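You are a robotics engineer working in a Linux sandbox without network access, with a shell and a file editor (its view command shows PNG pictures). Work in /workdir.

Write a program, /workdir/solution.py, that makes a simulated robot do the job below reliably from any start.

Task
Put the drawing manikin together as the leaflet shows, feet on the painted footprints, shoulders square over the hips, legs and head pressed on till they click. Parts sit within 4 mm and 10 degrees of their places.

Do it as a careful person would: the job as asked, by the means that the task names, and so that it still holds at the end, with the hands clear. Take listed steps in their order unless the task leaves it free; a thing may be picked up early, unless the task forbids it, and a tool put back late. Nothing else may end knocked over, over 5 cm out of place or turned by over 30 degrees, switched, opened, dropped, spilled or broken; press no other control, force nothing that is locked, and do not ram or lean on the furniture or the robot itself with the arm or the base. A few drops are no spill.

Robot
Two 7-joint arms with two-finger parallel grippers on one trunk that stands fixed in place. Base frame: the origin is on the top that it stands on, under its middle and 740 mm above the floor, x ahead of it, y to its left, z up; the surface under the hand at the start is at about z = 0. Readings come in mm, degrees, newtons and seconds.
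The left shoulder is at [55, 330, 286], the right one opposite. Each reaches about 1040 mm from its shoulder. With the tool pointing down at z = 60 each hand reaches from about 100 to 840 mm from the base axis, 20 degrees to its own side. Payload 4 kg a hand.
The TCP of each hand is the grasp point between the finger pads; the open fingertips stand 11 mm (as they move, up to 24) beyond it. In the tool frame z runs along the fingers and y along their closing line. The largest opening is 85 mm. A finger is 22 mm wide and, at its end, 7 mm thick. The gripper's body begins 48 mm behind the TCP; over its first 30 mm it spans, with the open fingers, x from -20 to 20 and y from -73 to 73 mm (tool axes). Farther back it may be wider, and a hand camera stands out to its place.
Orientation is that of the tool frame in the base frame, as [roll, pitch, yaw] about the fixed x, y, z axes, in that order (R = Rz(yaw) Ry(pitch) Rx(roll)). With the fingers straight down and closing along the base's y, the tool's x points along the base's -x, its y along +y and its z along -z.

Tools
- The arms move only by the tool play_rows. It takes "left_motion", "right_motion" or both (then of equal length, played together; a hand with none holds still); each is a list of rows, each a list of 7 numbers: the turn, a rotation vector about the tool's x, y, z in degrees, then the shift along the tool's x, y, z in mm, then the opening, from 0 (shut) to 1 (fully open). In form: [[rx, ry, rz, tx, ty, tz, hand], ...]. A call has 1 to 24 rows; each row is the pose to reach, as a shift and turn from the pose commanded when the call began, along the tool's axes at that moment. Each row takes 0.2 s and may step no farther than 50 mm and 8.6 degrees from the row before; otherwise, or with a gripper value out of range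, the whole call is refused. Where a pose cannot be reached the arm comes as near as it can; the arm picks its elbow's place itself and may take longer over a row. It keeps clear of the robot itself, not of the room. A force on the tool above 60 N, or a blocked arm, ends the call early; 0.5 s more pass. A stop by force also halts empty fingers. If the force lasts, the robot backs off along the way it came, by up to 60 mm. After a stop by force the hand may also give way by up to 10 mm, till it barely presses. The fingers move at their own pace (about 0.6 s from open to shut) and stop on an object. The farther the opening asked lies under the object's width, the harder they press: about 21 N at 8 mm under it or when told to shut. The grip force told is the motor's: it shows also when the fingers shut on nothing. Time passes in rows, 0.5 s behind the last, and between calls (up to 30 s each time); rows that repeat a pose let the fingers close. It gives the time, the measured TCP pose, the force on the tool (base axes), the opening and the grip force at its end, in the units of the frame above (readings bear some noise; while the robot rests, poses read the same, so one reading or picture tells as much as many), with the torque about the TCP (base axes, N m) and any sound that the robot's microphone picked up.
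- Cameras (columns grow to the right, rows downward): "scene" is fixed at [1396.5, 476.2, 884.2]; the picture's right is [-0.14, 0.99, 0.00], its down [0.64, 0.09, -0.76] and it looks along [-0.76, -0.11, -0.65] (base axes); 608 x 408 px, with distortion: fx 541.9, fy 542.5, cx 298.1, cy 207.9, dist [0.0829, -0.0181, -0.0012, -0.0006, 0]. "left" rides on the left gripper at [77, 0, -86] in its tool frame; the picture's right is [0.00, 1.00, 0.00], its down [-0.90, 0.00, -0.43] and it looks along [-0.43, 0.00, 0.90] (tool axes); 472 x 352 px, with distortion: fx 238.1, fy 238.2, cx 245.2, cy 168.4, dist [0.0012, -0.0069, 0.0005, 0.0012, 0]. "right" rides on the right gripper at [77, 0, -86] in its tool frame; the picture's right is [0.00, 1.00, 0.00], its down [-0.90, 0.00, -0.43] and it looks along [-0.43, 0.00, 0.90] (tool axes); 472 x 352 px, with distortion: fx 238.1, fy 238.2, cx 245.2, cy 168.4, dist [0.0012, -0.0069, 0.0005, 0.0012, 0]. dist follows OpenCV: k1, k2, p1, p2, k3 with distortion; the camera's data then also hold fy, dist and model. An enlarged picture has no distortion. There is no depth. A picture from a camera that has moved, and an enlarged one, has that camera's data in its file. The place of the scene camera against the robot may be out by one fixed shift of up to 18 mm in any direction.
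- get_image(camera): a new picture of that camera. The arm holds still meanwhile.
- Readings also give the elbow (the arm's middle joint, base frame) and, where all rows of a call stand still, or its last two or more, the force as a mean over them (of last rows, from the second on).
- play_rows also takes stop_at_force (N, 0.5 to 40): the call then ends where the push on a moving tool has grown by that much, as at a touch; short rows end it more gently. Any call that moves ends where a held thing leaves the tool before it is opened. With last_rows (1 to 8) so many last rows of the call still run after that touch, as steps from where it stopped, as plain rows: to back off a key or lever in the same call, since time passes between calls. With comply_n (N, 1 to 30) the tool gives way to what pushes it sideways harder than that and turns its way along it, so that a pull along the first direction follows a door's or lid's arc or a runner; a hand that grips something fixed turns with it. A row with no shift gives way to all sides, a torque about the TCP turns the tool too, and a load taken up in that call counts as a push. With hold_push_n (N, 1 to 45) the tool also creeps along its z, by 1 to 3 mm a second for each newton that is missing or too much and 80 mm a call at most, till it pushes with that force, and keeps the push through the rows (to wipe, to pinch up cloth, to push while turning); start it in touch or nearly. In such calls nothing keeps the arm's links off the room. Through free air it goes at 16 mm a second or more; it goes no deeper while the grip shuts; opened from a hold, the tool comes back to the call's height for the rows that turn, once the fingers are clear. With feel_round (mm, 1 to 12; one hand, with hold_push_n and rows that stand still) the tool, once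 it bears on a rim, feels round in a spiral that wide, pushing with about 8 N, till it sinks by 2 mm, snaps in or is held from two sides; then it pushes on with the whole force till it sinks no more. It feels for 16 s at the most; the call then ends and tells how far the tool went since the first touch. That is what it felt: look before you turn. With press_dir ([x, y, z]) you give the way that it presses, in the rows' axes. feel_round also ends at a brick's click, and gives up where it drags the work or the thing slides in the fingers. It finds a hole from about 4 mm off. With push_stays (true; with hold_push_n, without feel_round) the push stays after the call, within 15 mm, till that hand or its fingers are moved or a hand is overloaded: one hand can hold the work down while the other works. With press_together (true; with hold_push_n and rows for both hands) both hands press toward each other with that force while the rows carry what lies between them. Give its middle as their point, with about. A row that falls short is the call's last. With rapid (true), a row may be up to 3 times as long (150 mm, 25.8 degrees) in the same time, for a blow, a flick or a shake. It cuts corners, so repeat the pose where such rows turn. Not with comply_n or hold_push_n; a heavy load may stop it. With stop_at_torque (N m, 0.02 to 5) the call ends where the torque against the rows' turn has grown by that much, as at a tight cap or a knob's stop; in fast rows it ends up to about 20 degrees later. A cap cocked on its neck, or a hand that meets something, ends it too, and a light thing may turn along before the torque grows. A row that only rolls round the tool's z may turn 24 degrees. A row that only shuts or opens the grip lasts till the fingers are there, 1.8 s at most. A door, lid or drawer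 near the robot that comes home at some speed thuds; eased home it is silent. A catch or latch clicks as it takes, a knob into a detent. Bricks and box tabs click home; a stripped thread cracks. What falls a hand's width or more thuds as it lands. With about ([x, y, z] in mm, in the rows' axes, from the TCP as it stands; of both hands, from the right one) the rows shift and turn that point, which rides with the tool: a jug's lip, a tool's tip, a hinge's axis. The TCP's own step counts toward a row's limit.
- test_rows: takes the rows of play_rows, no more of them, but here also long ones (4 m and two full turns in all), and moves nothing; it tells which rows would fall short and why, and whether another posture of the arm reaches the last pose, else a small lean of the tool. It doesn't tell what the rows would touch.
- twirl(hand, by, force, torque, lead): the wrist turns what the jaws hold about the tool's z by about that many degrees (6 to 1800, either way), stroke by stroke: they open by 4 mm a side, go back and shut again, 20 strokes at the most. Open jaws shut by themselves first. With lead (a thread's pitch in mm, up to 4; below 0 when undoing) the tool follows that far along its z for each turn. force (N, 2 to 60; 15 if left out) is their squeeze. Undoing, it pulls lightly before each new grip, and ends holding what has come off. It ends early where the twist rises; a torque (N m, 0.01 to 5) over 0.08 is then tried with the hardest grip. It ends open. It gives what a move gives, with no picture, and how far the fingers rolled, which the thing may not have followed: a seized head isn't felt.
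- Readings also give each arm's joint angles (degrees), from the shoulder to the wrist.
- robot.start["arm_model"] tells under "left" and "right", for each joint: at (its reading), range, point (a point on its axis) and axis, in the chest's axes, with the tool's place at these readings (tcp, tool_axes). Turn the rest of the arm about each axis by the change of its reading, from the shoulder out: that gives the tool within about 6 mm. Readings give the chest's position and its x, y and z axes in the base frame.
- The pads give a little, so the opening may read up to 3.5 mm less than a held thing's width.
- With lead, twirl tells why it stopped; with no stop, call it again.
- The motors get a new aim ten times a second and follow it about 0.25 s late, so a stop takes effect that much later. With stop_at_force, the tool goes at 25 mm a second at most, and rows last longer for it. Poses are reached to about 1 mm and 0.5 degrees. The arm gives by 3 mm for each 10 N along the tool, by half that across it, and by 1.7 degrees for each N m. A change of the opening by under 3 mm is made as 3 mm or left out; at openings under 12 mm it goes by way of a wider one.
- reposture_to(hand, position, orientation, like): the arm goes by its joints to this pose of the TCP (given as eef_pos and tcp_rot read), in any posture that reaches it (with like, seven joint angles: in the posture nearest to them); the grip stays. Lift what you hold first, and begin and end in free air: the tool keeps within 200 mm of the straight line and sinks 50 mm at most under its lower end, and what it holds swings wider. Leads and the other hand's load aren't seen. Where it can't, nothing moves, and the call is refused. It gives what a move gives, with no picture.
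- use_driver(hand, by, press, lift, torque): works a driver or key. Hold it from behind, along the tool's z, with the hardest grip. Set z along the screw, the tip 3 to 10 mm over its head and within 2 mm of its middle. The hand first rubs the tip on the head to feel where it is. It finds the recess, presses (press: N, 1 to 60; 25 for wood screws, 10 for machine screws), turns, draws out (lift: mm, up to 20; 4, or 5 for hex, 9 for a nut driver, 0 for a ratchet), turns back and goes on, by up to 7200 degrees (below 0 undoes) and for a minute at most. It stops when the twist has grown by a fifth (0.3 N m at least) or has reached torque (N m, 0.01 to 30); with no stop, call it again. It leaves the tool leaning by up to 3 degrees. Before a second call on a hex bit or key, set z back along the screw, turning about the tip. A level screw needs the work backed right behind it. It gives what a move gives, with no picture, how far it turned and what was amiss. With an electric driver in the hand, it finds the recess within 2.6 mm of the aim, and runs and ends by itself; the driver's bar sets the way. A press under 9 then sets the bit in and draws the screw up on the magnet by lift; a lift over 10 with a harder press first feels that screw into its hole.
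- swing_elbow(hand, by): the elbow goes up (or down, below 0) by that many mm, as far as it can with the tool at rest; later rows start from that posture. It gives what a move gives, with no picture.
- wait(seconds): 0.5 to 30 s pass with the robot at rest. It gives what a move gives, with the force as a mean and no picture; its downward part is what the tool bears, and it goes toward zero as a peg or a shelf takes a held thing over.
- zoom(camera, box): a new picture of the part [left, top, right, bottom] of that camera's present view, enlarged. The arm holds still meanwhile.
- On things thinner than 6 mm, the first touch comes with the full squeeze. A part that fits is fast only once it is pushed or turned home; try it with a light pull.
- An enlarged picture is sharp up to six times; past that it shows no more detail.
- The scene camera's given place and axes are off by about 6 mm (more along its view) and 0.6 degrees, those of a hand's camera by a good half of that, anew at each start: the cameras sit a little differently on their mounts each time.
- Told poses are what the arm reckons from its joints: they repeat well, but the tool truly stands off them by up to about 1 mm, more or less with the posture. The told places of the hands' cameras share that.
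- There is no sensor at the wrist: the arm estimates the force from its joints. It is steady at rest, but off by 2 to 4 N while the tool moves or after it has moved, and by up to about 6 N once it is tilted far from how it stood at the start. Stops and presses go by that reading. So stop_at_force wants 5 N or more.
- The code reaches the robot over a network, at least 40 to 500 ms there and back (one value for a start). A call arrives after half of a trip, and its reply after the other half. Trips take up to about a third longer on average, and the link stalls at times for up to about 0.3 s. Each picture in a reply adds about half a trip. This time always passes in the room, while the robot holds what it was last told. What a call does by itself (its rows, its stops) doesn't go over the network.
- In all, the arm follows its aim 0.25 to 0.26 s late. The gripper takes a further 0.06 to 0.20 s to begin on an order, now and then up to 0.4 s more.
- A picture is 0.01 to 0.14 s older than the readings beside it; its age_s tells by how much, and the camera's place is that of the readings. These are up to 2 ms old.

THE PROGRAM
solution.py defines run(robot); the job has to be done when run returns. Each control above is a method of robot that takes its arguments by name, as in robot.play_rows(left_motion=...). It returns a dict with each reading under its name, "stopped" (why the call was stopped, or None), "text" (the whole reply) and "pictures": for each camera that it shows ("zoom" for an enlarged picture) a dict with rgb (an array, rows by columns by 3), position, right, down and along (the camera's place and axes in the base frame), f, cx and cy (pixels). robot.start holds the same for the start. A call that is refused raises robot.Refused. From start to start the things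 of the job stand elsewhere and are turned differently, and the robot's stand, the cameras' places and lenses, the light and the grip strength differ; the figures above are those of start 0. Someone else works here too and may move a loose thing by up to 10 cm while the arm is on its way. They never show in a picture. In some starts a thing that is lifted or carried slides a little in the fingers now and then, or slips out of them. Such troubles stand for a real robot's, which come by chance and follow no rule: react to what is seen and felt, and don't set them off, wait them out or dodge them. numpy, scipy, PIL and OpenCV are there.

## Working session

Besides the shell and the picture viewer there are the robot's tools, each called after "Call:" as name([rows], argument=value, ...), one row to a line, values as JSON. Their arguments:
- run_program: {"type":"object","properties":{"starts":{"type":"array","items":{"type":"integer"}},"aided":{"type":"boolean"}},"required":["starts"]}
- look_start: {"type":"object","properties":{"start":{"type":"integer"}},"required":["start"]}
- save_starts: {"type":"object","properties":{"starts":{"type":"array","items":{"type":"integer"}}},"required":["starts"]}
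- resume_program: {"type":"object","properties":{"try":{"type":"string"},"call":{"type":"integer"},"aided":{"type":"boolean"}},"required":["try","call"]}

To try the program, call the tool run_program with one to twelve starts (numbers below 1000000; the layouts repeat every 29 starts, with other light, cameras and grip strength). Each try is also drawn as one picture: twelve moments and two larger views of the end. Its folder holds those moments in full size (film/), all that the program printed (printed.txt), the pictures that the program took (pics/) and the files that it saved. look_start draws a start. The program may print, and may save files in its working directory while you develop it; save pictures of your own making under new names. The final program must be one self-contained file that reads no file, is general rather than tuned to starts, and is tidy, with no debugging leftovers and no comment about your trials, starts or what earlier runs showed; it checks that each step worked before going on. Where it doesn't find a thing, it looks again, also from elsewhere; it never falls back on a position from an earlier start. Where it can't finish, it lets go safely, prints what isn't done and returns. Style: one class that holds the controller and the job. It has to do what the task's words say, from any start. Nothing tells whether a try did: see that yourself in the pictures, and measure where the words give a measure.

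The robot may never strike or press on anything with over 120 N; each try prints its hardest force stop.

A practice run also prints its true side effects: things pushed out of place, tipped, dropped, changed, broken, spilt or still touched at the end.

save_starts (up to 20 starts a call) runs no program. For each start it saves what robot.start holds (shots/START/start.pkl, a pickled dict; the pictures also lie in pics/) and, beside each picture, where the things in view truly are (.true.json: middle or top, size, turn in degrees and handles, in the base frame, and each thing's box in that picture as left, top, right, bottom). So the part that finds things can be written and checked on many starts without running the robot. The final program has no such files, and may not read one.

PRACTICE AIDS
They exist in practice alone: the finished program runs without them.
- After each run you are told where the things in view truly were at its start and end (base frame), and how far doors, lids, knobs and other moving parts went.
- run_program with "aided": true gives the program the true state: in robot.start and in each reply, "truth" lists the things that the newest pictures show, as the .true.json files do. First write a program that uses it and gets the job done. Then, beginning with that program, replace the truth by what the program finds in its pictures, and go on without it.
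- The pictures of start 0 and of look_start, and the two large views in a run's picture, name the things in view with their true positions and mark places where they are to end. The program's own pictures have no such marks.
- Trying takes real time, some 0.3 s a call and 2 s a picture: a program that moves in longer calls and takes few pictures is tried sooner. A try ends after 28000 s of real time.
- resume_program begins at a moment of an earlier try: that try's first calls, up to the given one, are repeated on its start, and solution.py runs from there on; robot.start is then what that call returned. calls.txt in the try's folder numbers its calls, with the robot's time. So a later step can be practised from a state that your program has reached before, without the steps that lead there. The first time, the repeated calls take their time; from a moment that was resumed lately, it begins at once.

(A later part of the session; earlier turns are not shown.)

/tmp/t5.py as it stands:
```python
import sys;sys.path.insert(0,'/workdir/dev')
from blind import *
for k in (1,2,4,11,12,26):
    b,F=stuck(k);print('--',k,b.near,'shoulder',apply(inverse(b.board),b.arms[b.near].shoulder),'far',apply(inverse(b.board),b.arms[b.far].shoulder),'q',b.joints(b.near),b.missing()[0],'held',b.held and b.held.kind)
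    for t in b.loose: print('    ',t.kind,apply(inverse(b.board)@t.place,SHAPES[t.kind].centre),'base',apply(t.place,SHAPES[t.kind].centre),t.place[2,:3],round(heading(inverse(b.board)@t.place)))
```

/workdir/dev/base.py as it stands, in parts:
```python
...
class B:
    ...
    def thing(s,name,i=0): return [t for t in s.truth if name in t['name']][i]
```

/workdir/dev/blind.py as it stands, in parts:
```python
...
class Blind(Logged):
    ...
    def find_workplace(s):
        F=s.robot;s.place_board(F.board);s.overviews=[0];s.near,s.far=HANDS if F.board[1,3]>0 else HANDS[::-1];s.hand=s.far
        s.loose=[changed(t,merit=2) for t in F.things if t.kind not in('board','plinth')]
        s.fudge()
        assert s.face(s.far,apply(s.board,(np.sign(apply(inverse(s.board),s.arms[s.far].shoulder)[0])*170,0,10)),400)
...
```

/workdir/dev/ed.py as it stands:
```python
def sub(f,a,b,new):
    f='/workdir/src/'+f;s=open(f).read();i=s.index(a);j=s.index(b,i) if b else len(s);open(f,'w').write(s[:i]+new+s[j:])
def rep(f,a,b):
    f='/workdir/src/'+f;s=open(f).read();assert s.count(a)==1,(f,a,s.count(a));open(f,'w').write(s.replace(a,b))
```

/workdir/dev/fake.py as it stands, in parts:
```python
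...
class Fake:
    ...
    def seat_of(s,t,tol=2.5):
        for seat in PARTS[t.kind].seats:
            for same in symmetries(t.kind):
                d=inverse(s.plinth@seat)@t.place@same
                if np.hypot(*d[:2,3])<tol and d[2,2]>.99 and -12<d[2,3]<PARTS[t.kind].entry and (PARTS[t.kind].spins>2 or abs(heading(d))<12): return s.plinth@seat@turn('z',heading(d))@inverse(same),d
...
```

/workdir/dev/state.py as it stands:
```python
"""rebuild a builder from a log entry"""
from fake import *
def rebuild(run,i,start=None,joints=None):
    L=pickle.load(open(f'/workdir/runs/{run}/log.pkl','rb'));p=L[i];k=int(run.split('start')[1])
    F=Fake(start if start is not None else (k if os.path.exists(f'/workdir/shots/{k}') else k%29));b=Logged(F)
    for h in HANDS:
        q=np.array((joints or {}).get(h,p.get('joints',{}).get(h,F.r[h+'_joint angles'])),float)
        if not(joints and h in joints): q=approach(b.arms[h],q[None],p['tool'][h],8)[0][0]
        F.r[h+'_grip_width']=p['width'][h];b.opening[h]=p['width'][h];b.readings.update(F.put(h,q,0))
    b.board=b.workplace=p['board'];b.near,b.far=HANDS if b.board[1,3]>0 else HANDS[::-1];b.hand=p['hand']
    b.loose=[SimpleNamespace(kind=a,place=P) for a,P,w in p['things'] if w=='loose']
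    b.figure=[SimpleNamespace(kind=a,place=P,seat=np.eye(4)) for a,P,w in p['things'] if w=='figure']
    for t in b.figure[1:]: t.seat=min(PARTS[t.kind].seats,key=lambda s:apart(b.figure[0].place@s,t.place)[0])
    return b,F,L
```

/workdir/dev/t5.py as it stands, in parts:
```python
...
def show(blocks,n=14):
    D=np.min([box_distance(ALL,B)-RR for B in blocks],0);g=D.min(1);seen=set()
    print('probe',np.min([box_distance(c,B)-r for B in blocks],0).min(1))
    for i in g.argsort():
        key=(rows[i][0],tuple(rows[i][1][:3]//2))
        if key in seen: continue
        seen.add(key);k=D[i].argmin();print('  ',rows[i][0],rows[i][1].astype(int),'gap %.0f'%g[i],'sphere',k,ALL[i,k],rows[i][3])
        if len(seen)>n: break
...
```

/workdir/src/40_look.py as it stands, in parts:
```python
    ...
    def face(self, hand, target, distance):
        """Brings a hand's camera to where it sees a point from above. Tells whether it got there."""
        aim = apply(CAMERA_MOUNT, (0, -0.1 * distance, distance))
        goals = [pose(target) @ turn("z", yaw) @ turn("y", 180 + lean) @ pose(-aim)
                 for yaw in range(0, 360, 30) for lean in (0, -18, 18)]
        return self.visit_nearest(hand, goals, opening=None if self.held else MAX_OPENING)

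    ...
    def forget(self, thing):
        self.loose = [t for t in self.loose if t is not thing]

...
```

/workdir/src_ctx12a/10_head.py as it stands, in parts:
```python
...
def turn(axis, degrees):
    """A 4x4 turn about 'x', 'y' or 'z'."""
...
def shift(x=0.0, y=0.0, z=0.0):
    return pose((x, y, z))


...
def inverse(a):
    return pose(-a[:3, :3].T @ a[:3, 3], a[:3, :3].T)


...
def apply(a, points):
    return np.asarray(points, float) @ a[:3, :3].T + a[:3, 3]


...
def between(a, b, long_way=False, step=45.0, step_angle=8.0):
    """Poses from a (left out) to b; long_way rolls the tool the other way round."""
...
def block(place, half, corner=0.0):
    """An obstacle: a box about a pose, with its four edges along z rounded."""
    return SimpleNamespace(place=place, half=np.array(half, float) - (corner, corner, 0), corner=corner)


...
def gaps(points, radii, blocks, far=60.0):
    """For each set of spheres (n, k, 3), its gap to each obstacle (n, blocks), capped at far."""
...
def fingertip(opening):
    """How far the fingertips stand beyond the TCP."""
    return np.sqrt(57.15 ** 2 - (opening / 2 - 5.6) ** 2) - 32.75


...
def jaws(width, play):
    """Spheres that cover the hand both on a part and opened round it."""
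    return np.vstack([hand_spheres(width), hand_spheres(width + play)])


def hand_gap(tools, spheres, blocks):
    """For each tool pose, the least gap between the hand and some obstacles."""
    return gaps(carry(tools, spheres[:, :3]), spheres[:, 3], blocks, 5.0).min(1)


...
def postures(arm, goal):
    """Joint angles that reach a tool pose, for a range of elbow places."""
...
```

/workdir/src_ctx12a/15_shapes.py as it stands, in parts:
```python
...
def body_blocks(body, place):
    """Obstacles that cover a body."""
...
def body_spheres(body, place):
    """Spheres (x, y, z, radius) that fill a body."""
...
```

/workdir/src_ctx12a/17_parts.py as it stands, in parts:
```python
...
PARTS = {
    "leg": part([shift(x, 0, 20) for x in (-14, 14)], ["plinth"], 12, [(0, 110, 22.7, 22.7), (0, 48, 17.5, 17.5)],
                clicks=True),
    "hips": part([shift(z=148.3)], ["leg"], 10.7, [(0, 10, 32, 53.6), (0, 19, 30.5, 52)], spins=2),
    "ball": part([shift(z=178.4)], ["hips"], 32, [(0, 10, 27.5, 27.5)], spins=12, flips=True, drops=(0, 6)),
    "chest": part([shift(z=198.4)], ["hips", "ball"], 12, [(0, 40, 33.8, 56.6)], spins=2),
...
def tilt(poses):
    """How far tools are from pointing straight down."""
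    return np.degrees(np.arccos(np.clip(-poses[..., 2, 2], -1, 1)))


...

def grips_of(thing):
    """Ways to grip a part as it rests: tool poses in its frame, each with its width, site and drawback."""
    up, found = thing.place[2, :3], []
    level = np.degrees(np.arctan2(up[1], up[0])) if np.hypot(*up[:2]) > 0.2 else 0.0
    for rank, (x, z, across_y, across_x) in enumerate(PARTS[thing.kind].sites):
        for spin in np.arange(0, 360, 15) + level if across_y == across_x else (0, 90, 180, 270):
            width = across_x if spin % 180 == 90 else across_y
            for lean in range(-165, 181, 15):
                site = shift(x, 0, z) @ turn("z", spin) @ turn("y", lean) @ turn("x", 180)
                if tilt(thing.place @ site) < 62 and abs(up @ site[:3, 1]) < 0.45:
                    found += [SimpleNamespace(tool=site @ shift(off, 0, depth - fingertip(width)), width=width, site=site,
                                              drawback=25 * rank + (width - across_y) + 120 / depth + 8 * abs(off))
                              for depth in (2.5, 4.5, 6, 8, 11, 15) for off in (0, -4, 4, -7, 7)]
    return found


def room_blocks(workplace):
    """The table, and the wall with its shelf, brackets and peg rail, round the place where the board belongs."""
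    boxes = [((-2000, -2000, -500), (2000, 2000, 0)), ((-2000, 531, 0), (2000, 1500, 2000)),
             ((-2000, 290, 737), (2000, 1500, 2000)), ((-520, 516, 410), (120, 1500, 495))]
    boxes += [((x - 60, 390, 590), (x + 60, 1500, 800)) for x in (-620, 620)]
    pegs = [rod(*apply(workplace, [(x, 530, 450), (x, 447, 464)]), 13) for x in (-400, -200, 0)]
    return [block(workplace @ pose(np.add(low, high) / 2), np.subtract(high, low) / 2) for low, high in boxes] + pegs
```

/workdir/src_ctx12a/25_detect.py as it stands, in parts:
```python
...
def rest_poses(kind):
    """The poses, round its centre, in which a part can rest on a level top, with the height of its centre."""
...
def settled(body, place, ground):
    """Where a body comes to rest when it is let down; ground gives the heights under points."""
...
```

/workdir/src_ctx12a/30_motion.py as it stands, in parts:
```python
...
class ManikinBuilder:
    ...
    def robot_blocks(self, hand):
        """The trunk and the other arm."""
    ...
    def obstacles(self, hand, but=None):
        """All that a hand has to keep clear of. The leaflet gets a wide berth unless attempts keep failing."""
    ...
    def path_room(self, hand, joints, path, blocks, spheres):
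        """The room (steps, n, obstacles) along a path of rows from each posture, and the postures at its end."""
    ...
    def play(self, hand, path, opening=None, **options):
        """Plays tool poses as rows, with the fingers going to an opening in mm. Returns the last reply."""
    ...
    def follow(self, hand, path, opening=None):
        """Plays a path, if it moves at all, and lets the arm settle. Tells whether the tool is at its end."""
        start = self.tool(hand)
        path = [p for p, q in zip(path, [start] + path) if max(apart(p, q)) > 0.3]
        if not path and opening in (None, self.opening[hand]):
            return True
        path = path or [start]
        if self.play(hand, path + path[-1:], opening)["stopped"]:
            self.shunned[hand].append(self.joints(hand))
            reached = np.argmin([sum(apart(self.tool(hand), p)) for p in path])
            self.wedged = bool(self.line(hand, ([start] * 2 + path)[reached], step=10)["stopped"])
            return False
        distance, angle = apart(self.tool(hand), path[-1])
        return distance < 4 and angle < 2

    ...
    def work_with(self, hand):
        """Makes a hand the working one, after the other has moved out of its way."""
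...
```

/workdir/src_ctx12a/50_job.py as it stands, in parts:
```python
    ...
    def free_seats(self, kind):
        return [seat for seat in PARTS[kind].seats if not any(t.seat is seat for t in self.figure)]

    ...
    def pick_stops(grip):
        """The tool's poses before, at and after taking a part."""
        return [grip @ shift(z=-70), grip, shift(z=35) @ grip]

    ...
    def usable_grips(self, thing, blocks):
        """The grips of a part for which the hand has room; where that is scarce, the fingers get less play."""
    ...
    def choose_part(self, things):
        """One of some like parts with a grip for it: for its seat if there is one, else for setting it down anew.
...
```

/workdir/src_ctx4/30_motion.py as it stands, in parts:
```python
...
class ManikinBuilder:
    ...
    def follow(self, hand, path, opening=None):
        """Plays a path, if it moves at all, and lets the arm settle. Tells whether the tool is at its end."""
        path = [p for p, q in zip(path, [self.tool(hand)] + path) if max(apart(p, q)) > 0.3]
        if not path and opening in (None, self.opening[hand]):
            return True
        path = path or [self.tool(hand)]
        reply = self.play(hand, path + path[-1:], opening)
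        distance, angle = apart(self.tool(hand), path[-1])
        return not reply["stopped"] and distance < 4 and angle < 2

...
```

```bash
cd /workdir/dev; cat >> t5.py <<'EOF'
print('=======')
for y,z in ((450,505),(450,515),(455,520)):
    print(y,z);show([rod((x,530,z-10),(x,y,z),6) for x in (-400,-200,0)],9)
EOF
python3 t5.py | sed -n '/=======/,$p'; sed -n 1,12p ../runs/023_start145/printed.txt | cut -c1-250
```

```text
=======
450 505
probe [ -6.7  15.4  10.3   5.1  -3.8   4.7 -16.   70.5  -4.2  -4.9   4.7   5.5   4.9  19.8]
   025_start186 [110 -53 107 102  55  69 122] gap -2 sphere 35 [ -3.1 402.7 495.9] upper arm65
   025_start184 [109 -51  72  97  48 100 114] gap -1 sphere 10 [ 12.8 396.3 523. ] 
   025_start182 [108 -48 122  96  38  65 109] gap -0 sphere 35 [ 18.7 405.9 523. ] 
   037_start203 [110 -51 107 109  55  66 -92] gap 0 sphere 31 [ 18.3 439.9 508.4] 
   035_start2 [ 76 -31  42 117  18  79 -60] gap 1 sphere 8 [-195.5  397.1  525.2] 
   032_start189 [ 67 -29  34 125  28  67 137] gap 2 sphere 8 [-216.8  398.8  529.8] 
   025_start186 [ 98 -46  42 114  30 103 122] gap 3 sphere 19 [  4.4 446.7 529. ] 
   025_start176 [113 -53 129  84 -25  98 123] gap 4 sphere 31 [ 19.5 435.9 509. ] 
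   038_start1 [114 -56 122  90 -15  98 119] gap 4 sphere 22 [-188.3  430.6  507.5] 
   025_start176 [113 -51 130  83 -27 101 119] gap 6 sphere 31 [ 11.4 433.1 521. ] 
450 515
probe [ -3.8  13.6   6.8   0.7  -9.4   4.2 -21.5  66.5  -0.5  -6.    0.8   0.1  -0.8  14.7]
   025_start186 [ 98 -46  42 114  30 103 122] gap -6 sphere 19 [  4.4 446.7 529. ] 
   025_start184 [109 -51  72  97  48 100 114] gap -3 sphere 10 [ 12.8 396.3 523. ] 
   025_start182 [108 -48 122  96  38  65 109] gap -2 sphere 35 [ 18.7 405.9 523. ] 
   025_start186 [110 -53 107 102  55  69 122] gap -2 sphere 34 [-39.7 419.1 525.7] upper arm65
   035_start2 [ 76 -31  42 117  18  79 -60] gap -1 sphere 8 [-195.5  397.1  525.2] 
   032_start189 [ 67 -29  34 125  28  67 137] gap -1 sphere 8 [-216.8  398.8  529.8] 
   025_start176 [ 92 -38 132 109 -42  80 128] gap -0 sphere 13 [ -2.  408.1 552.2] 
   037_start203 [110 -51 107 109  55  66 -91] gap 1 sphere 35 [ -0.1 399.7 506.3] 
   025_start176 [ 92 -38 131 109 -42  80 129] gap 2 sphere 13 [ -2.1 406.5 553. ] 
   025_start176 [113 -51 130  83 -27 101 119] gap 3 sphere 31 [ 11.4 433.1 521. ] 
455 520
probe [  0.6  17.9   9.1   2.8  -8.    4.  -18.7  69.4   2.3  -1.2   4.4   2.1  -0.4  13.8]
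   025_start186 [ 98 -46  42 114  30 103 122] gap -6 sphere 19 [  4.4 446.7 529. ] 
   025_start182 [108 -48 122  96  38  65 109] gap -3 sphere 19 [  8.9 447.8 533. ] 
   035_start2 [ 76 -31  42 117  18  79 -60] gap 0 sphere 9 [-183.1  417.   565.1] 
   025_start186 [110 -53 107 102  55  70 123] gap 1 sphere 34 [-39.7 419.1 525.7] upper arm42
   025_start184 [109 -51  72  97  48 100 114] gap 1 sphere 10 [ 12.8 396.3 523. ] 
   032_start189 [ 67 -29  34 125  28  67 137] gap 1 sphere 9 [-208.3  419.2  570.5] 
   025_start176 [ 92 -38 132 109 -42  80 128] gap 1 sphere 13 [ -2.  408.1 552.2] 
   016_start165 [102 -44  70 110  40  73   4] gap 2 sphere 19 [  9.1 444.  537.9] 
   016_start165 [101 -44  62 113  38  76  -2] gap 2 sphere 19 [  7.9 442.9 537.6] 
   025_start176 [ 92 -38 131 109 -42  80 129] gap 3 sphere 13 [ -2.1 406.5 553. ] 
   2.0 play l 13 {'stop_at_force': 6} [174.9 654.  240.2] q [  46  -26   98  112   28   67 -139] F [-0.3  0.4 -0.4] w 85.1 0.1 ['the left wrist leant on something, up to 54 N', 'hardest press of base, trunk or arm so far: 47 N', 'stops so far: 1', 's
   3.2 play l 2  [174.  657.6 238.2] q [  48  -26   99  111   28   67 -139] F [ 0.1 -1.3 -0.2] w 85.1 0.1 ['the left wrist leant on something, up to 8 N', 'hardest press of base, trunk or arm so far: 47 N', 'stops so far: 1']
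```

```bash
cd /workdir; cp -r src src_ctx13a
cd dev; cat ed.py; cat blind.py; python3 - <<'EOF'
from ed import *
rep('17_parts.py','''    pegs = [rod(*apply(workplace, [(x, 530, 450), (x, 447, 464)]), 13) for x in (-400, -200, 0)]''','''    pegs = [rod(*apply(workplace, [(x, 530, z), (x, 447, z + 14)]), 13) for x in (-400, -200, 0) for z in (450, 500)]''')
rep('17_parts.py','''    """The table, and the wall with its shelf, brackets and peg rail, round the place where the board belongs."""''','''    """The table, and the wall with its shelf, brackets and peg rail, round the place where the board belongs.

    The pegs get more room above them."""''')
rep('30_motion.py','''        if self.play(hand, path + path[-1:], opening)["stopped"]:
''','''        reply = self.play(hand, path + path[-1:], opening)
        if reply["stopped"] or "leant on" in reply["text"]:
''')
EOF
grep -n "text" fake.py | head
```

```text
def sub(f,a,b,new):
    f='/workdir/src/'+f;s=open(f).read();i=s.index(a);j=s.index(b,i) if b else len(s);open(f,'w').write(s[:i]+new+s[j:])
def rep(f,a,b):
    f='/workdir/src/'+f;s=open(f).read();assert s.count(a)==1,(f,a,s.count(a));open(f,'w').write(s.replace(a,b))
"""planner regression: the job on the fake robot, without vision"""
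from fake import *
class Blind(Logged):
    quiet=True
    def look(s,*a,**k): return None
    def calibrate(s,h): pass
    def find_workplace(s):
        F=s.robot;s.place_board(F.board);s.overviews=[0];s.near,s.far=HANDS if F.board[1,3]>0 else HANDS[::-1];s.hand=s.far
        s.loose=[changed(t,merit=2) for t in F.things if t.kind not in('board','plinth')]
        s.fudge()
        assert s.face(s.far,apply(s.board,(np.sign(apply(inverse(s.board),s.arms[s.far].shoulder)[0])*170,0,10)),400)
    def scan(s,hand,target=None):
        if target is None and s.figure[1:]+s.failed_aims: s.loose=[changed(t,merit=2) for t in s.robot.things if t.kind not in('board','plinth') and not(t.kind in PARTS and s.robot.seat_of(t))];s.fudge()
    def fudge(s):
        d=float(os.environ.get('LF',0));e=np.sign(apply(inverse(s.board),s.arms[s.near].shoulder)[0])
        for t in s.loose:
            if t.kind=='leaflet': t.place=t.place@shift(e*d,-d/2,0)
    def search(s,kinds):
        if getattr(s,'tour',0):
            end=np.sign(apply(inverse(s.board),s.arms[s.near].shoulder)[0]);print('TOUR',[int(s.face(s.near,p,400)) for p in apply(s.board,STATIONS*(end,1,1))]);s.tour=0
        s.scan(s.near)
    def measure(s,*a,**k): return np.eye(4),1.
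    def measure_hold(s,v): pass
    def locate_board(s,h,*a): return True
    def set_roll(s,*a): pass
    def step(s):
        if len(s.failed_aims)>=int(os.environ.get("NF",7)): raise KeyError
        super().step()
    def has_dropped_on(s,k): return False
    def choose_grip(s,thing,goals):
        g=ManikinBuilder.choose_grip(s,thing,goals)
        if g is None or (g.cost>90 and not s.__dict__.get('dup')==(thing.kind,len(s.figure))): s.dup=(thing.kind,len(s.figure));print('grip',thing.kind,g and (round(g.cost),round(float(tilt(thing.place@g.tool)))),end='; ')
        return g
    def plan_travel(s,*a):
        t0=time.time();w=super().plan_travel(*a);dt=time.time()-t0
        if w is None or dt>8: print('plan',sys._getframe(2).f_code.co_name,s.missing()[:1],w and len(w[1]),round(dt),end='; ')
        return w
if __name__=='__main__':
    opt=dict(a.split('=') for a in sys.argv[2:])
    for k in eval(sys.argv[1]):
        print('--',k,end=' ');F=Fake(k,opt.get('slip','').split(','),[a for a in opt.get('lying','').split(',') if a],int(opt.get('seed',0)))
        b=Blind(F);b.tour=int(opt.get('tour',0));t0=time.time()
        try: b.build()
        except KeyError: pickle.dump((F,{a:c for a,c in vars(b).items()}),open(f'/tmp/stuck{k}.pkl','wb'));print('STUCK',b.missing()[0],end=' ')
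        print('END',F.r['clock'],'cpu',round(time.time()-t0),'rep',F.repost,'seated',sum(bool(F.seat_of(t)) for t in F.things if t.kind in PARTS),flush=True)

def stuck(k):
    F,d=pickle.load(open(f'/tmp/stuck{k}.pkl','rb'));b=Blind(F);vars(b).update(d);b.robot=F;b.failed_aims=[];b.hand=b.hand or b.near
    for t in b.figure[1:]: t.seat=min(PARTS[t.kind].seats,key=lambda s:np.abs(s-t.seat).sum())
    return b,F
45:        s.held=s.also=None;s.r['clock']=0.;s.repost=0;s.text=''
65:        s.r['clock']=round(s.r['clock']+dt,1);s.r['text']=s.text;s.text='';return dict(s.r)
92:            elif 'hold_push_n' in k and PARTS[t.kind].clicks and s.seat_of(t): s.text='heard: snap'
```

```bash
cd /workdir/dev; cat fake.py; (OMP_NUM_THREADS=1 nohup python3 blind.py "[1,4,24,2,6,10,12,16,25,0,3,5,7,8,9,11,13,14,15,17,18,19,20,21,22,23,26,27,28]" > /tmp/blind_a.txt 2>&1 &)
```

```text
"""stand-in for the robot: kinematics, ray-cast pictures, crude grasping, seating, slips"""
import pickle,json,os
from exp import *
COL={'light':(200,155,104),'dark':(112,85,66),'steel':(150,152,158),'black':(35,35,38),'white':(235,235,235),'hole':(25,18,12),'grey':(128,128,128)}
def load_truth(k):
    T={}
    for c in['scene','left','right']:
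        for t in json.load(open(f'/workdir/shots/{k}/pics/000_{c}.true.json'))['things']: T[(t['name'],tuple(t['centre']))]=t
    return list(T.values())
def render(items,C,f,c,size):
    W,H=size;v=SimpleNamespace(camera=C,f=f,centre=np.array(c),size=np.array(size))
    u=np.stack(np.meshgrid((np.arange(W)-c[0])/f,(np.arange(H)-c[1])/f),-1);rays=(u@C[:3,:2].T+C[:3,2]).astype(np.float32)
    depth=np.where(rays[...,2]<-.01,-C[2,3]/np.minimum(rays[...,2],-.01),1e5);im=np.empty((H,W,3),np.float32);im[:]=(178,160,134);L=unit((.3,.4,1))
    for body,place in items:
        back=inverse(place);eye=apply(back,C[:3,3])
        for pc in body.pieces:
            m=paint(v,apply(place,pc.points),blank(v))>0
            if not m.any(): continue
            pl=pc.planes[pc.planes[:,:3]@eye+pc.planes[:,3]>0]
            if not len(pl): continue
            n=(pl[:,:3]@place[:3,:3].T).astype(np.float32);t=(-(pl[:,:3]@eye+pl[:,3])).astype(np.float32)/np.minimum(rays[m]@n.T,-1e-3)
            k=t.argmax(1);d=np.minimum(t[np.arange(len(k)),k],np.linalg.norm(pc.points-eye,axis=1).max());ok=d<depth[m];idx=tuple(a[ok] for a in np.nonzero(m))
            depth[idx]=d[ok];im[idx]=np.array(COL[pc.tone])*(.62+.38*np.clip(n[k[ok]]@L,-.3,1))[:,None]
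        for mk in body.marks:
            if mk.tone=='crease': continue
            P=apply(place,mk.points+mk.lift*(abs(mk.lift[2])>1)*.0);nz=place[:3,:3]@unit(mk.lift)
            if (C[:3,3]-P[0])@nz<=0: continue
            m=paint(v,P,blank(v))>0;t=((P[0]+place[:3,:3]@mk.lift-C[:3,3])@nz)/np.minimum(rays[m]@nz,-1e-3)
            ok=np.abs(t-depth[m])<1.;im[tuple(a[ok] for a in np.nonzero(m))]=COL[mk.tone]
    return np.clip(cv2.GaussianBlur(im,(0,0),.5)+np.random.default_rng(0).normal(0,1.5,im.shape),0,255).astype(np.uint8)
class Fake:
    class Refused(Exception): pass
    def __init__(s,k,slip=(),lying=(),seed=0):
        s.rng=np.random.default_rng(seed);s.slip=list(slip)
        s.start=pickle.load(open(f'/workdir/shots/{k}/start.pkl','rb'));T=s.start['truth']=load_truth(k)
        s.r={k:v for k,v in s.start.items() if k not in('pictures','truth','arm_model')}
        chest=pose(s.start['chest position'],np.array(s.start['chest axes']).T);s.arms={h:read_arm(s.start['arm_model'][h],chest,s.r[h+'_joint angles']) for h in HANDS}
        b=[t for t in T if kind_of(t)=='board'][0];s.board=pose([*b['centre'][:2],0])@turn('z',b['yaw'])
        s.things=[SimpleNamespace(kind=kind_of(t),place=s.guess(t)) for t in T if kind_of(t) not in('board','plinth','arm')]
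        s.plinth=s.board@PLINTH_ON_BOARD
        s.things+=[SimpleNamespace(kind=a,place=b) for a,b in[('rack',s.board@RACK_ON_BOARD),('plinth',s.plinth),('board',s.board)]+[('arm',s.board@x) for x in RACK_SLOTS]]
        for kind in PARTS:
            while sum(t.kind==kind for t in s.things)<ORDER.count(kind): s.things.append(SimpleNamespace(kind=kind,place=s.board@shift(-150,-90,10)));print('ADDED',kind)
        for kind in lying: s.scatter([t for t in s.things if t.kind==kind][0],apply(s.board,(0,0,0)),250)
        s.held=s.also=None;s.r['clock']=0.;s.repost=0;s.text=''
        for h in HANDS: s.put(h,np.array(s.r[h+'_joint angles'],float),0)
    def ground(s,p): return 10.*(np.abs(apply(inverse(s.board),p)[...,:2])<(380,150)).all(-1)
    def guess(s,t):
        k=kind_of(t)
        if k not in PARTS or t['tilt']<8 or t['tilt']>170: return true_pose(t)
        b=SHAPES[k];mid=(b.points.min(0)+b.points.max(0))/2;ext=np.diff(t['foot_top_z'])[0]
        R=min(rest_poses(k),key=lambda R:abs(np.degrees(np.arccos(R[2,2].clip(-1,1)))-t['tilt'])+abs(np.ptp(apply(R,b.points)[:,2])-ext))
        R=turn('z',t['yaw'])@pose(axes=R[:3,:3])@pose(-mid);return settled(b,pose(t['centre'])@R,s.ground)
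    def scatter(s,t,near,r):
        b=SHAPES[t.kind];rests=[R for R in rest_poses(t.kind) if abs(R[2,2])<.9]
        for _ in range(500):
            P=settled(b,pose(near*(1,1,0)+[*s.rng.uniform(-r,r,2),10])@turn('z',s.rng.uniform(0,15))@rests[s.rng.integers(len(rests))],s.ground)
            sp=body_spheres(b,P);y=apply(inverse(s.board),sp[:,:3])[:,1]
            if y.max()<150 and y.min()>-220 and gaps(sp[None,:,:3],sp[:,3],[x for o in s.things if o is not t and o.kind not in('board','leaflet') for x in body_blocks(SHAPES[o.kind],o.place)]).min()>3: break
        t.place=P;print('FAKE scatter',t.kind,(inverse(s.board)@P)[:3,3],'up',P[2,:3])
    def T(s,h): return forward(s.arms[h],np.array([s.r[h+'_joint angles']],float))[2][0]
    def put(s,h,q,dt):
        s.r[h+'_joint angles']=q;T=s.T(h);s.r[h+'_eef_pos']=T[:3,3];s.r[h+'_tcp_rot']=Rotation.from_matrix(T[:3,:3]).as_euler('xyz',degrees=True)
        if s.held and s.held[0]==h: s.held[1].place=T@s.held[2]
        s.r['clock']=round(s.r['clock']+dt,1);s.r['text']=s.text;s.text='';return dict(s.r)
    def seat_of(s,t,tol=2.5):
        for seat in PARTS[t.kind].seats:
            for same in symmetries(t.kind):
                d=inverse(s.plinth@seat)@t.place@same
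                if np.hypot(*d[:2,3])<tol and d[2,2]>.99 and -12<d[2,3]<PARTS[t.kind].entry and (PARTS[t.kind].spins>2 or abs(heading(d))<12): return s.plinth@seat@turn('z',heading(d))@inverse(same),d
    def bump(s,h,q):
        sp=hand_spheres(s.r[h+'_grip_width']);P=apply(forward(s.arms[h],q)[2][0],sp[:,:3])
        for t in s.things:
            if not any(x and x[0]==h and x[1] is t for x in(s.held,s.also)) and t.kind not in('leaflet',) and s.r[h+'_grip_width']>1:
                g=gaps(P[None],sp[:,3],body_blocks(SHAPES[t.kind],t.place),5).min()
                if g<-1.5: print('FAKE BUMP',t.kind,round(g,1))
    def hand_gap(s):
        a,b=[(apply(s.T(h),sp[:,:3]),sp[:,3]) for h in HANDS for sp in[hand_spheres(s.r[h+'_grip_width'])]]
        return round(float((cdist(a[0],b[0])-a[1][:,None]-b[1]).min()),1)
    def play_rows(s,**k):
        h='left' if 'left_motion' in k else 'right';q=np.array(s.r[h+'_joint angles'],float)[None];T=forward(s.arms[h],q)[2][0];rows=k[h+'_motion'];prev=np.eye(4)
        assert 1<=len(rows)<=24
        for r in rows:
            D=pose(r[3:6],Rotation.from_rotvec(r[:3],degrees=True).as_matrix());d,a=apart(D,prev);assert d<=50 and a<=8.6,(d,a);prev=D
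            q=approach(s.arms[h],q,T@D)[0]
        w=rows[-1][6]*85
        if s.held and s.held[0]==h:
            t=s.held[1]
            if w>s.r[h+'_grip_width']+1 and s.also: s.held,s.also=s.also,None;s.r[h+'_grip_width']=w;print('FAKE handed over',s.T(h)[:3,3],s.T(h)[:3,2].round(2).tolist(),s.T(s.held[0])[:3,2].round(2).tolist(),'gap',s.hand_gap())
            elif w>s.r[h+'_grip_width']+1: s.put(h,q[0],0);s.release();s.r[h+'_grip_width']=w
            elif t.kind in s.slip and len(rows)>2 and apart(T,T@prev)[0]>60: s.slip.remove(t.kind);s.put(h,q[0],0);s.held=None;s.scatter(t,t.place[:3,3],100);s.r[h+'_grip_width']=0
            elif 'hold_push_n' in k and PARTS[t.kind].clicks and s.seat_of(t): s.text='heard: snap'
        elif s.also and s.also[0]==h:
            if w>s.r[h+'_grip_width']+1: s.also=None;s.r[h+'_grip_width']=w
        else:
            if w==0 and s.r[h+'_grip_width']>1:
                for t in s.things:
                    if t.kind not in PARTS: continue
                    H=inverse(T)@t.place;P=apply(H,surface(t.kind));tip=fingertip(25);P=P[(np.abs(P[:,0])<11)&(P[:,2]<tip)&(P[:,2]>tip-38)&(np.abs(P[:,1])<s.r[h+'_grip_width']/2)]
                    if len(P): w=np.ptp(P[:,1])-.7;setattr(s,'also' if s.held else 'held',(h,t,shift(y=-(P[:,1].max()+P[:,1].min())/2)@H));break
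            s.r[h+'_grip_width']=w
        s.bump(h,q);return s.put(h,q[0],.2*len(rows)+.8)
    def release(s):
        t=s.held[1];s.held=None;f=s.seat_of(t)
        if f: t.place=f[0];print('FAKE seated',t.kind,f[1][:3,3],round(heading(f[1]),1))
        else: t.place=settled(SHAPES[t.kind],t.place,s.ground);print('FAKE set down',t.kind,(inverse(s.board)@t.place)[:3,3],t.place[2,:3])
    def reposture_to(s,hand,like,**k):
        s.repost+=1;return s.put(hand,np.array(like),1+np.abs(np.array(like)-s.r[hand+'_joint angles']).max()/17)
    def zoom(s,camera,box):
        p=s.start['pictures'][camera];size=(472,351) if camera!='scene' else (608,408);z=min(size[0]/(box[2]-box[0]),size[1]/(box[3]-box[1]),20);c=np.array([box[0]+box[2],box[1]+box[3]])/2
        C=s.T(camera)@CAMERA_MOUNT if camera!='scene' else squared(pose(p['position'],np.c_[p['right'],p['down'],p['along']]))
        pic=dict(f=p['f']*z,cx=size[0]/2+(p['cx']-c[0])*z,cy=size[1]/2+(p['cy']-c[1])*z,position=C[:3,3],right=C[:3,0],down=C[:3,1],along=C[:3,2])
        items=[(SHAPES[t.kind],t.place) for t in s.things]+[(f(s.r[h+'_grip_width']),s.T(h)) for h in HANDS for f in(finger_pads,finger_links)]
        pic['rgb']=render(items,C,pic['f'],(pic['cx'],pic['cy']),size);s.r['clock']=round(s.r['clock']+.3,1)
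        return {'pictures':{'zoom':pic}}
_S={}
def surface(kind):
    if kind not in _S:
        rng=np.random.default_rng(0);out=[]
        for p in SHAPES[kind].pieces:
            F=p.points[ConvexHull(p.points).simplices];w=rng.dirichlet((1,1,1),(len(F),12));out.append((w@F).reshape(-1,3))
        _S[kind]=np.vstack(out)
    return _S[kind]
if __name__=='__main__':
    opt=dict(a.split('=') for a in sys.argv[2:]);F=Fake(int(sys.argv[1]),opt.get('slip','').split(','),[a for a in opt.get('lying','').split(',') if a],int(opt.get('seed',0)))
    os.chdir('/tmp');b=Logged(F);t0=time.time()
    try: b.build()
    finally: b.save()
    print('FAKE END clock',F.r['clock'],'cpu',round(time.time()-t0),'seated',sum(bool(F.seat_of(t)) for t in F.things if t.kind in PARTS))
```

```bash
cd /workdir; cat src/15_shapes.py | sed -n 60,168p
```

```text
    return form(pieces, marks)


def body_blocks(body, place):
    """Obstacles that cover a body."""
    blocks = []
    for piece in body.pieces:
        low, high = piece.points.min(0), piece.points.max(0)
        half, middle = (high - low) / 2, (high + low) / 2
        cut = half[0] + half[1] - np.abs(piece.points - middle)[:, :2].sum(1).max()
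        blocks.append(block(place @ pose(middle), half, min(cut / 0.586, *half[:2])))
    return blocks


def body_spheres(body, place):
    """Spheres (x, y, z, radius) that fill a body."""
    spheres = []
    for piece in body.pieces:
        low, high = piece.points.min(0), piece.points.max(0)
        radius = max((high - low).min() / 2, 2.0)
        spans = np.maximum(high - low - 2 * radius, 0)
        steps = [m + np.linspace(-s, s, int(np.ceil(s / radius - 0.1)) + 1) / 2 for m, s in zip((low + high) / 2, spans)]
        spheres += [(*centre, radius) for centre in apply(place, np.stack(np.meshgrid(*steps), -1).reshape(-1, 3))]
    return np.array(spheres)


def finger_pads(opening):
    """The pads and the fingers behind them, in the tool frame."""
    tip, pieces = fingertip(opening), []
    face = np.vstack([rectangle(0, 11, 19, 5.4, (0, tip - 19))[:16], [(-11, tip - 38, 0), (11, tip - 38, 0)]])
    for side in (-1, 1):
        inner = side * (opening / 2 + 0.3)
        pieces.append(solid("black", *(face[:, [0, 2, 1]] + (0, inner + side * y, 0) for y in (0, 6.8))))
        pieces.append(solid("black", *(rectangle(tip - z, 6.4, half, at=(0, inner + side * (6.8 + half)))
                                       for z, half in ((6, 2.6), (11, 3.6), (38, 3.6)))))
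    return form(pieces)


def finger_links(opening):
    """Pieces that cover the palm and the links between it and the fingers."""
    tip, pieces = fingertip(opening), [solid("black", rectangle(-50, 21, 30), rectangle(-62, 26, 36))]
    for side in (-1, 1):
        inner = side * opening / 2
        pieces.append(solid("black", rectangle(tip - 38, 13.5, 5, at=(0, inner + side * 12)),
                            rectangle(tip - 54, 19.5, 8, at=(0, inner + side * 12)),
                            rectangle(-62, 19.5, 9, at=(0, side * 18))))
        pieces.append(solid("black", rectangle(tip - 43, 13.5, 8, at=(0, inner + side * 15)),
                            rectangle(-64, 13.5, 10, at=(0, side * 63))))
    return form(pieces)


def lofted(*profile):
    """A piece of light wood with a squarish oval section, from triples of height and half axes."""
    return solid("light", *(oval(z, a, b, SQUARISH) for z, a, b in profile))


def mirrored(height, *profile):
    return profile + tuple((height - z, radius) for z, radius in profile)


def bore(height):
    """The marks of a countersunk hole through a part."""
    return [mark("hole", oval(1.3, 3.3), -1.4), mark("hole", oval(height - 1.3, 3.3), 1.4)]


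LEAFLET_LEAN = turn("x", -26)
PLINTH_ON_BOARD, RACK_ON_BOARD = shift(0, 30, 10), shift(250, 80, 10)
TABLE = rectangle(0, 885, 390, at=(0, 130))

# Each shape's origin is where it is seated; z is up and a standing figure faces -y.
SHAPES = {
    "plinth": form(
        [turned("dark", (0, 62), (16, 62), (20, 57.8)), peg(20, 32, (-14, 0)), peg(20, 32, (14, 0))],
        [mark("white", rectangle(20, 10.8, 20.25, 6, (x, -12))) for x in (-14, 14)]),
    "rack": form([solid("dark", rectangle(0, 27.1, 13, 0.9), rectangle(125, 27.1, 13, 0.9))]),
    "board": form([solid("grey", rectangle(0, 380, 150), rectangle(10, 380, 150))]),
    "leaflet": form([solid("white", *(apply(LEAFLET_LEAN, rectangle(z, 210, 2, at=(0, 2))) for z in (0, 297)))]),
    "stud": form([turned("dark", (0, 3.2), (9, 3.2))]),
    "leg": form([
        solid("light", *(rectangle(z, 8.45 - d, 20 - d, 5.8 - d, (0, -11))
                         for z, d in ((0, 1), (1, 0), (6.8, 0), (8.3, 1.4)))),
        turned("dark", (8.3, 6.7), (12.7, 7.35), (17.9, 6)),
        turned("light", (17.9, 6.2), (40.2, 7.95), (53, 8.7), (64.1, 7.45)),
        turned("dark", (64.1, 6), (66.5, 7.8), (71.2, 7.8), (73.8, 5.8)),
        turned("light", (73.8, 7.95), (96, 10.35), (112.2, 11.35), (120.5, 10.4)),
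        turned("dark", (120.5, 10.3), (125.2, 8.8), (128.3, 7.45)), peg(128.3, 139)],
        [mark("crease", oval(128.3, 7.45))]),
    "hips": form([lofted((0, 24.85, 14.8), (4, 26.95, 16), (16, 25.95, 15.2), (28.1, 21.85, 12.95), (30.1, 19.3, 11.5)),
                  peg(30.1, 62)], [mark("crease", oval(30.1, 19.3, 11.5, SQUARISH))]),
    "ball": form([turned("dark", *mirrored(20, (0, 9.5), (3.4, 12.1), (6.7, 13.4), (9.8, 13.75)))],
                 bore(20) + [mark("crease", oval(20, 9.5)), mark("crease", oval(0, 9.5), -0.05)]),
    "chest": form([lofted((0, 15.4, 10.2), (3, 19.95, 11.9), (22.3, 26, 15.65), (36.3, 28.3, 16.9), (48, 28.3, 16.7),
                          (51, 26.4, 15.7)), peg(51, 73.3)],
                  [mark("hole", rectangle(49.55, 1.65, 4.15, at=(x, 0)), 1.55) for x in (-19.1, 19.1)]
                  + [mark("crease", oval(51, 26.4, 15.7, SQUARISH))]),
    "arm": form([
        turned("dark", (6.1, 4), (2.55, 8), (-2, 9.35), (-4.1, 9.4), (-7.4, 9), (-11.5, 7.5), at=(20.5, 0)),
        turned("light", (-11.5, 7.6), (-25.9, 8), (-48.4, 6), at=(20.5, 0)),
        turned("dark", (-48.4, 4.3), (-50.2, 6.1), (-54.8, 6.1), (-56.5, 4.3), at=(20.5, 0)),
        turned("light", (-56.5, 6.05), (-66.4, 6.6), (-89.5, 4.2), at=(20.5, 0)),
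        solid("light", *(oval(z, a, b, at=(20.5, 0)) for z, a, b in
                         ((-89.5, 2.5, 3.35), (-97.6, 4, 6.7), (-106.8, 3.6, 6), (-112.7, 1.8, 3)))),
        solid("steel", *(rectangle(z, 9.5, 3.7, at=(8.25, 0)) for z in (0, 3.3))),
        solid("steel", *(rectangle(z, 1.25, 3.7) for z in (-10, 0)))]),
    "neck": form([turned("dark", *mirrored(12, (0, 6.5), (1, 7.5)))], bore(12)),
    "head": form([turned("light", (0, 6.8), (4, 9.6), (11, 12.3), (19.5, 13.5), (23.5, 13.3), (28.5, 12.1),
                         (33.7, 8.9), (36.4, 4))],
                 [mark("crease", oval(28.5, 12.1)), mark("crease", oval(33.7, 8.9)), mark("hole", oval(1.3, 3.3), -1.4)]),
}
```

```bash
cd /workdir/dev; cat > dead.py <<'EOF'
"""where can a part rest without any grip being found?"""
from blind import *
def setup(k,kind):
    F=Fake(k);b=Blind(F);b.find_workplace();b.work_with(b.near);b.face(b.near,apply(b.board,STATIONS[0]),400)
    for kd in ORDER[:ORDER.index(kind)]:
        t=[t for t in b.loose if t.kind==kd][0];b.forget(t);t.seat=b.free_seats(kd)[0];t.place=b.figure[0].place@t.seat;t.clicked=True;b.figure.append(t)
        u=[u for u in F.things if u.kind==kd and not F.seat_of(u)][0];u.place=t.place
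    return b,F
def drop(b,F,t,rng,low,high):
    body=SHAPES[t.kind];rests=rest_poses(t.kind);lying=[R for R in rests if abs(R[2,2])<.9];up=[R for R in rests if R[2,2]>.99] or lying
    while True:
        R=(up if rng.random()<.3 else lying);R=R[rng.integers(len(R))]
        P=settled(body,b.board@shift(*rng.uniform(low,high),30)@turn('z',rng.uniform(0,15))@R,b.ground);sp=body_spheres(body,P)
        bl=[x for o in b.loose+b.figure if o is not t and o.kind!='leaflet' for x in body_blocks(SHAPES[o.kind],o.place)]+b.robot_blocks(b.far)[:3]
        lf=[o for o in b.loose if o.kind=='leaflet'][0];bl.append(block(lf.place@shift(0,90,20),(210,90,20)))
        if gaps(sp[None,:,:3],sp[:,3],bl).min()>-.5 and apply(inverse(b.board),sp[:,:3])[:,1].min()>-245: return P
def attempt(b,t):
    try: return b.choose_part([t])[1]
    except RuntimeError: return None
if __name__=='__main__':
    import io,contextlib
    out=[];rng=np.random.default_rng(int(sys.argv[3]) if len(sys.argv)>3 else 0)
    for k in eval(sys.argv[1]):
        for kind in ('head','neck','ball','hips','chest','leg','arm'):
            with contextlib.redirect_stdout(io.StringIO()):
                b,F=setup(k,kind);c,G=setup(k,kind);c.work_with(c.far)
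            b.failed_aims=c.failed_aims=[shift(z=999)]*3
            for n in range(int(sys.argv[2])):
                t=[t for t in b.loose if t.kind==kind][0];u=[t for t in c.loose if t.kind==kind][0]
                t.place=u.place=drop(b,F,t,rng,(-370,-200),(370,190));t0=time.time()
                with contextlib.redirect_stdout(io.StringIO()):
                    res='near' if attempt(b,t) else 'far' if np.linalg.norm(t.place[:3,3]-b.arms[b.far].shoulder)<850 and attempt(c,u) else 'NONE'
                p=apply(inverse(b.board)@t.place,SHAPES[kind].centre);out.append((k,kind,res,t.place))
                if res!='near': print(k,kind,res,p.round(),'up',t.place[2,2].round(2),'axis',(inverse(b.board)@t.place)[:2,2].round(2).tolist(),round(time.time()-t0),flush=True)
                pickle.dump(out,open('/tmp/dead.pkl','wb'))
    print(len(out),{r:sum(o[2]==r for o in out) for r in('near','far','NONE')})
EOF
timeout 560 env OMP_NUM_THREADS=1 python3 dead.py "[6]" 22 2>&1 | tail -40; grep -v FAKE /tmp/blind_a.txt | cut -c1-250
```

```text
6 head NONE [288. 164.  13.] up 0.14 axis [-0.77, -0.62] 0
6 neck NONE [223. 160.   7.] up 0.0 axis [0.45, -0.89] 0
6 neck NONE [  9. 162.   7.] up 0.0 axis [0.99, -0.11] 0
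6 neck NONE [339. 161.   7.] up -0.0 axis [0.56, -0.83] 0
6 chest NONE [ 193. -157.   41.] up -0.2 axis [0.58, 0.79] 0
6 chest NONE [57.  6. 61.] up -0.44 axis [-0.57, 0.69] 0
6 chest NONE [294. 175.  26.] up 0.3 axis [0.87, 0.39] 3
154 {'near': 147, 'far': 0, 'NONE': 7}
The manikin is put together.
END 397.1 cpu 144 rep 40 seated 9
grip neck None; grip neck None; Trying again: the hand has no room to take the neck.
grip neck None; grip neck None; Trying again: the hand has no room to take the neck.
grip neck None; grip neck None; Trying again: the hand has no room to take the neck.
The manikin is put together.
END 435.3 cpu 172 rep 45 seated 9
/tmp/built_13821.py:1010: UserWarning: Gimbal lock detected. Setting third angle to zero since it is not possible to uniquely determine all angles.
  reply = getattr(self.robot, name)(**arguments)
```

```bash
cd /workdir/dev; python3 - <<'EOF'
from ed import *
sub('17_parts.py','def grips_of(thing):','def room_blocks','''def grips_of(thing):
    """Ways to grip a part as it rests: tool poses in its frame, each with its width, site and drawback.

    A round part that lies may also be taken by its two ends, if only to move it."""
    up, sites = thing.place[2, :3], []
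    spins = np.arange(0, 360, 15) + (np.degrees(np.arctan2(up[1], up[0])) if np.hypot(*up[:2]) > 0.2 else 0)
    for rank, (x, z, across_y, across_x) in enumerate(PARTS[thing.kind].sites):
        for spin in spins if across_y == across_x else (0, 90, 180, 270):
            width = across_x if spin % 180 == 90 else across_y
            sites += [(shift(x, 0, z) @ turn("z", spin) @ turn("y", lean) @ turn("x", 180), width, 25 * rank + width - across_y)
                      for lean in range(-165, 181, 15)]
    if PARTS[thing.kind].spins > 2:
        length = SHAPES[thing.kind].points[:, 2].max()
        sites += [(shift(z=length / 2) @ turn("z", spin) @ turn("x", side), length, 100) for spin in spins for side in (-90, 90)]
    return [SimpleNamespace(tool=site @ shift(off, 0, depth - fingertip(width)), width=width, site=site,
                            drawback=drawback + 120 / depth + 8 * abs(off))
            for site, width, drawback in sites if tilt(thing.place @ site) < 62 and abs(up @ site[:3, 1]) < 0.45
            for depth in (2.5, 4.5, 6, 8, 11, 15) for off in (0, -4, 4, -7, 7)]


''')
EOF
cat > t6.py <<'EOF'
from dead import *
import io,contextlib
out=[o for o in pickle.load(open('/tmp/dead0.pkl','rb')) if o[2]=='NONE']
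from state import rebuild
b,F,L=rebuild('038_start6',159);out.append((6,'head','NONE',[t for t in b.loose if t.kind=='head'][0].place))
for k,kind,_,P in out:
    with contextlib.redirect_stdout(io.StringIO()):
        b,F=setup(k,kind);c,G=setup(k,kind);c.work_with(c.far)
    b.failed_aims=c.failed_aims=[shift(z=999)]*3;print(kind,apply(inverse(b.board)@P,SHAPES[kind].centre),end=' ')
    for x in (b,c):
        t=[t for t in x.loose if t.kind==kind][0];t.place=P;t0=time.time()
        with contextlib.redirect_stdout(io.StringIO()): g=attempt(x,t)
        print(len(grips_of(t)),'usable',len(x.usable_grips(t,x.obstacles(x.hand,but=t))),g and (g.width,round(g.cost),round(float(tilt(P@g.tool)))),round(time.time()-t0),end=' | ')
    print()
EOF
cp /tmp/dead.pkl /tmp/dead0.pkl; OMP_NUM_THREADS=1 python3 t6.py 2>&1 | tail
```

```text
head [288.2 164.3  13.4] 1980 usable 0 None 0 | 1980 usable 4 (np.float64(36.4), 493, 17) 1 | 
neck [223.4 160.2   7.5] 2160 usable 0 None 0 | 2160 usable 0 None 0 | 
neck [  9.4 162.4   7.5] 2160 usable 13 (np.float64(12.0), 347, 0) 3 | 2160 usable 0 None 0 | 
neck [339.2 161.    7.5] 2160 usable 0 None 0 | 2160 usable 1 None 1 | 
chest [ 192.8 -157.2   41.2] 0 usable 0 None 0 | 0 usable 0 None 0 | 
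chest [56.9  5.8 60.6] 0 usable 0 None 0 | 0 usable 0 None 0 | 
chest [294.3 174.7  26.2] 480 usable 36 None 3 | 480 usable 0 None 0 | 
head [188.2 111.7  23.3] 1980 usable 16 None 1 | 1980 usable 53 None 1 | 
```

```bash
cd /workdir/dev; cat > t7.py <<'EOF'
from dead import *
import io,contextlib,collections
from state import rebuild
b,F,L=rebuild('038_start6',159);P=[t for t in b.loose if t.kind=='head'][0].place;k,kind=6,'head'
with contextlib.redirect_stdout(io.StringIO()):
    b,F=setup(k,kind);c,G=setup(k,kind);c.work_with(c.far)
b.failed_aims=c.failed_aims=[shift(z=999)]*3
print(b.arms['right'].limits)
for x in (b,c):
    t=[t for t in x.loose if t.kind==kind][0];t.place=P;blocks=x.obstacles(x.hand,but=t);cnt=collections.Counter()
    for g in x.usable_grips(t,blocks):
        stops=x.pick_stops(P@g.tool);sp=jaws(g.width,g.play);why=None
        if hand_gap(np.array(stops),sp,blocks).min()<=.3: why='handgap %s'%(hand_gap(np.array(stops),sp,blocks)<=.3)
        elif not len(postures(x.arms[x.hand],stops[0])): why='no posture'
        else:
            path=[p for a,b_ in zip(stops,stops[1:]) for p in between(a,b_,step=30)]
            room,_=x.path_room(x.hand,postures(x.arms[x.hand],stops[0]),path,blocks,sp);m=room.min(0);i=m.min(1).argmax();j=m[i].argmin()
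            why='room %d %s'%(j,apply(inverse(x.board),blocks[j].place[:3,3]).round() if j<len(blocks) else 'self')+' %d'%(m[i,j]//5*5)
        cnt[(float(g.width),round(float(tilt(P@g.tool))),why)]+=1
    for a in cnt.items(): print(x.hand,a)
EOF
OMP_NUM_THREADS=1 python3 t7.py 2>&1 | tail -40
```

```text
[[-175.  175.]
 [-126.    0.]
 [-175.  175.]
 [   2.  145.]
 [-175.  175.]
 [-117.  117.]
 [-175.  175.]]
right ((36.4, 60, 'handgap [ True False False]'), 11)
right ((36.4, 18, 'handgap [ True False False]'), 5)
left ((27.0, 6, 'handgap [ True False  True]'), 30)
left ((27.0, 16, 'no posture'), 18)
left ((36.4, 18, 'handgap [ True False False]'), 5)
```

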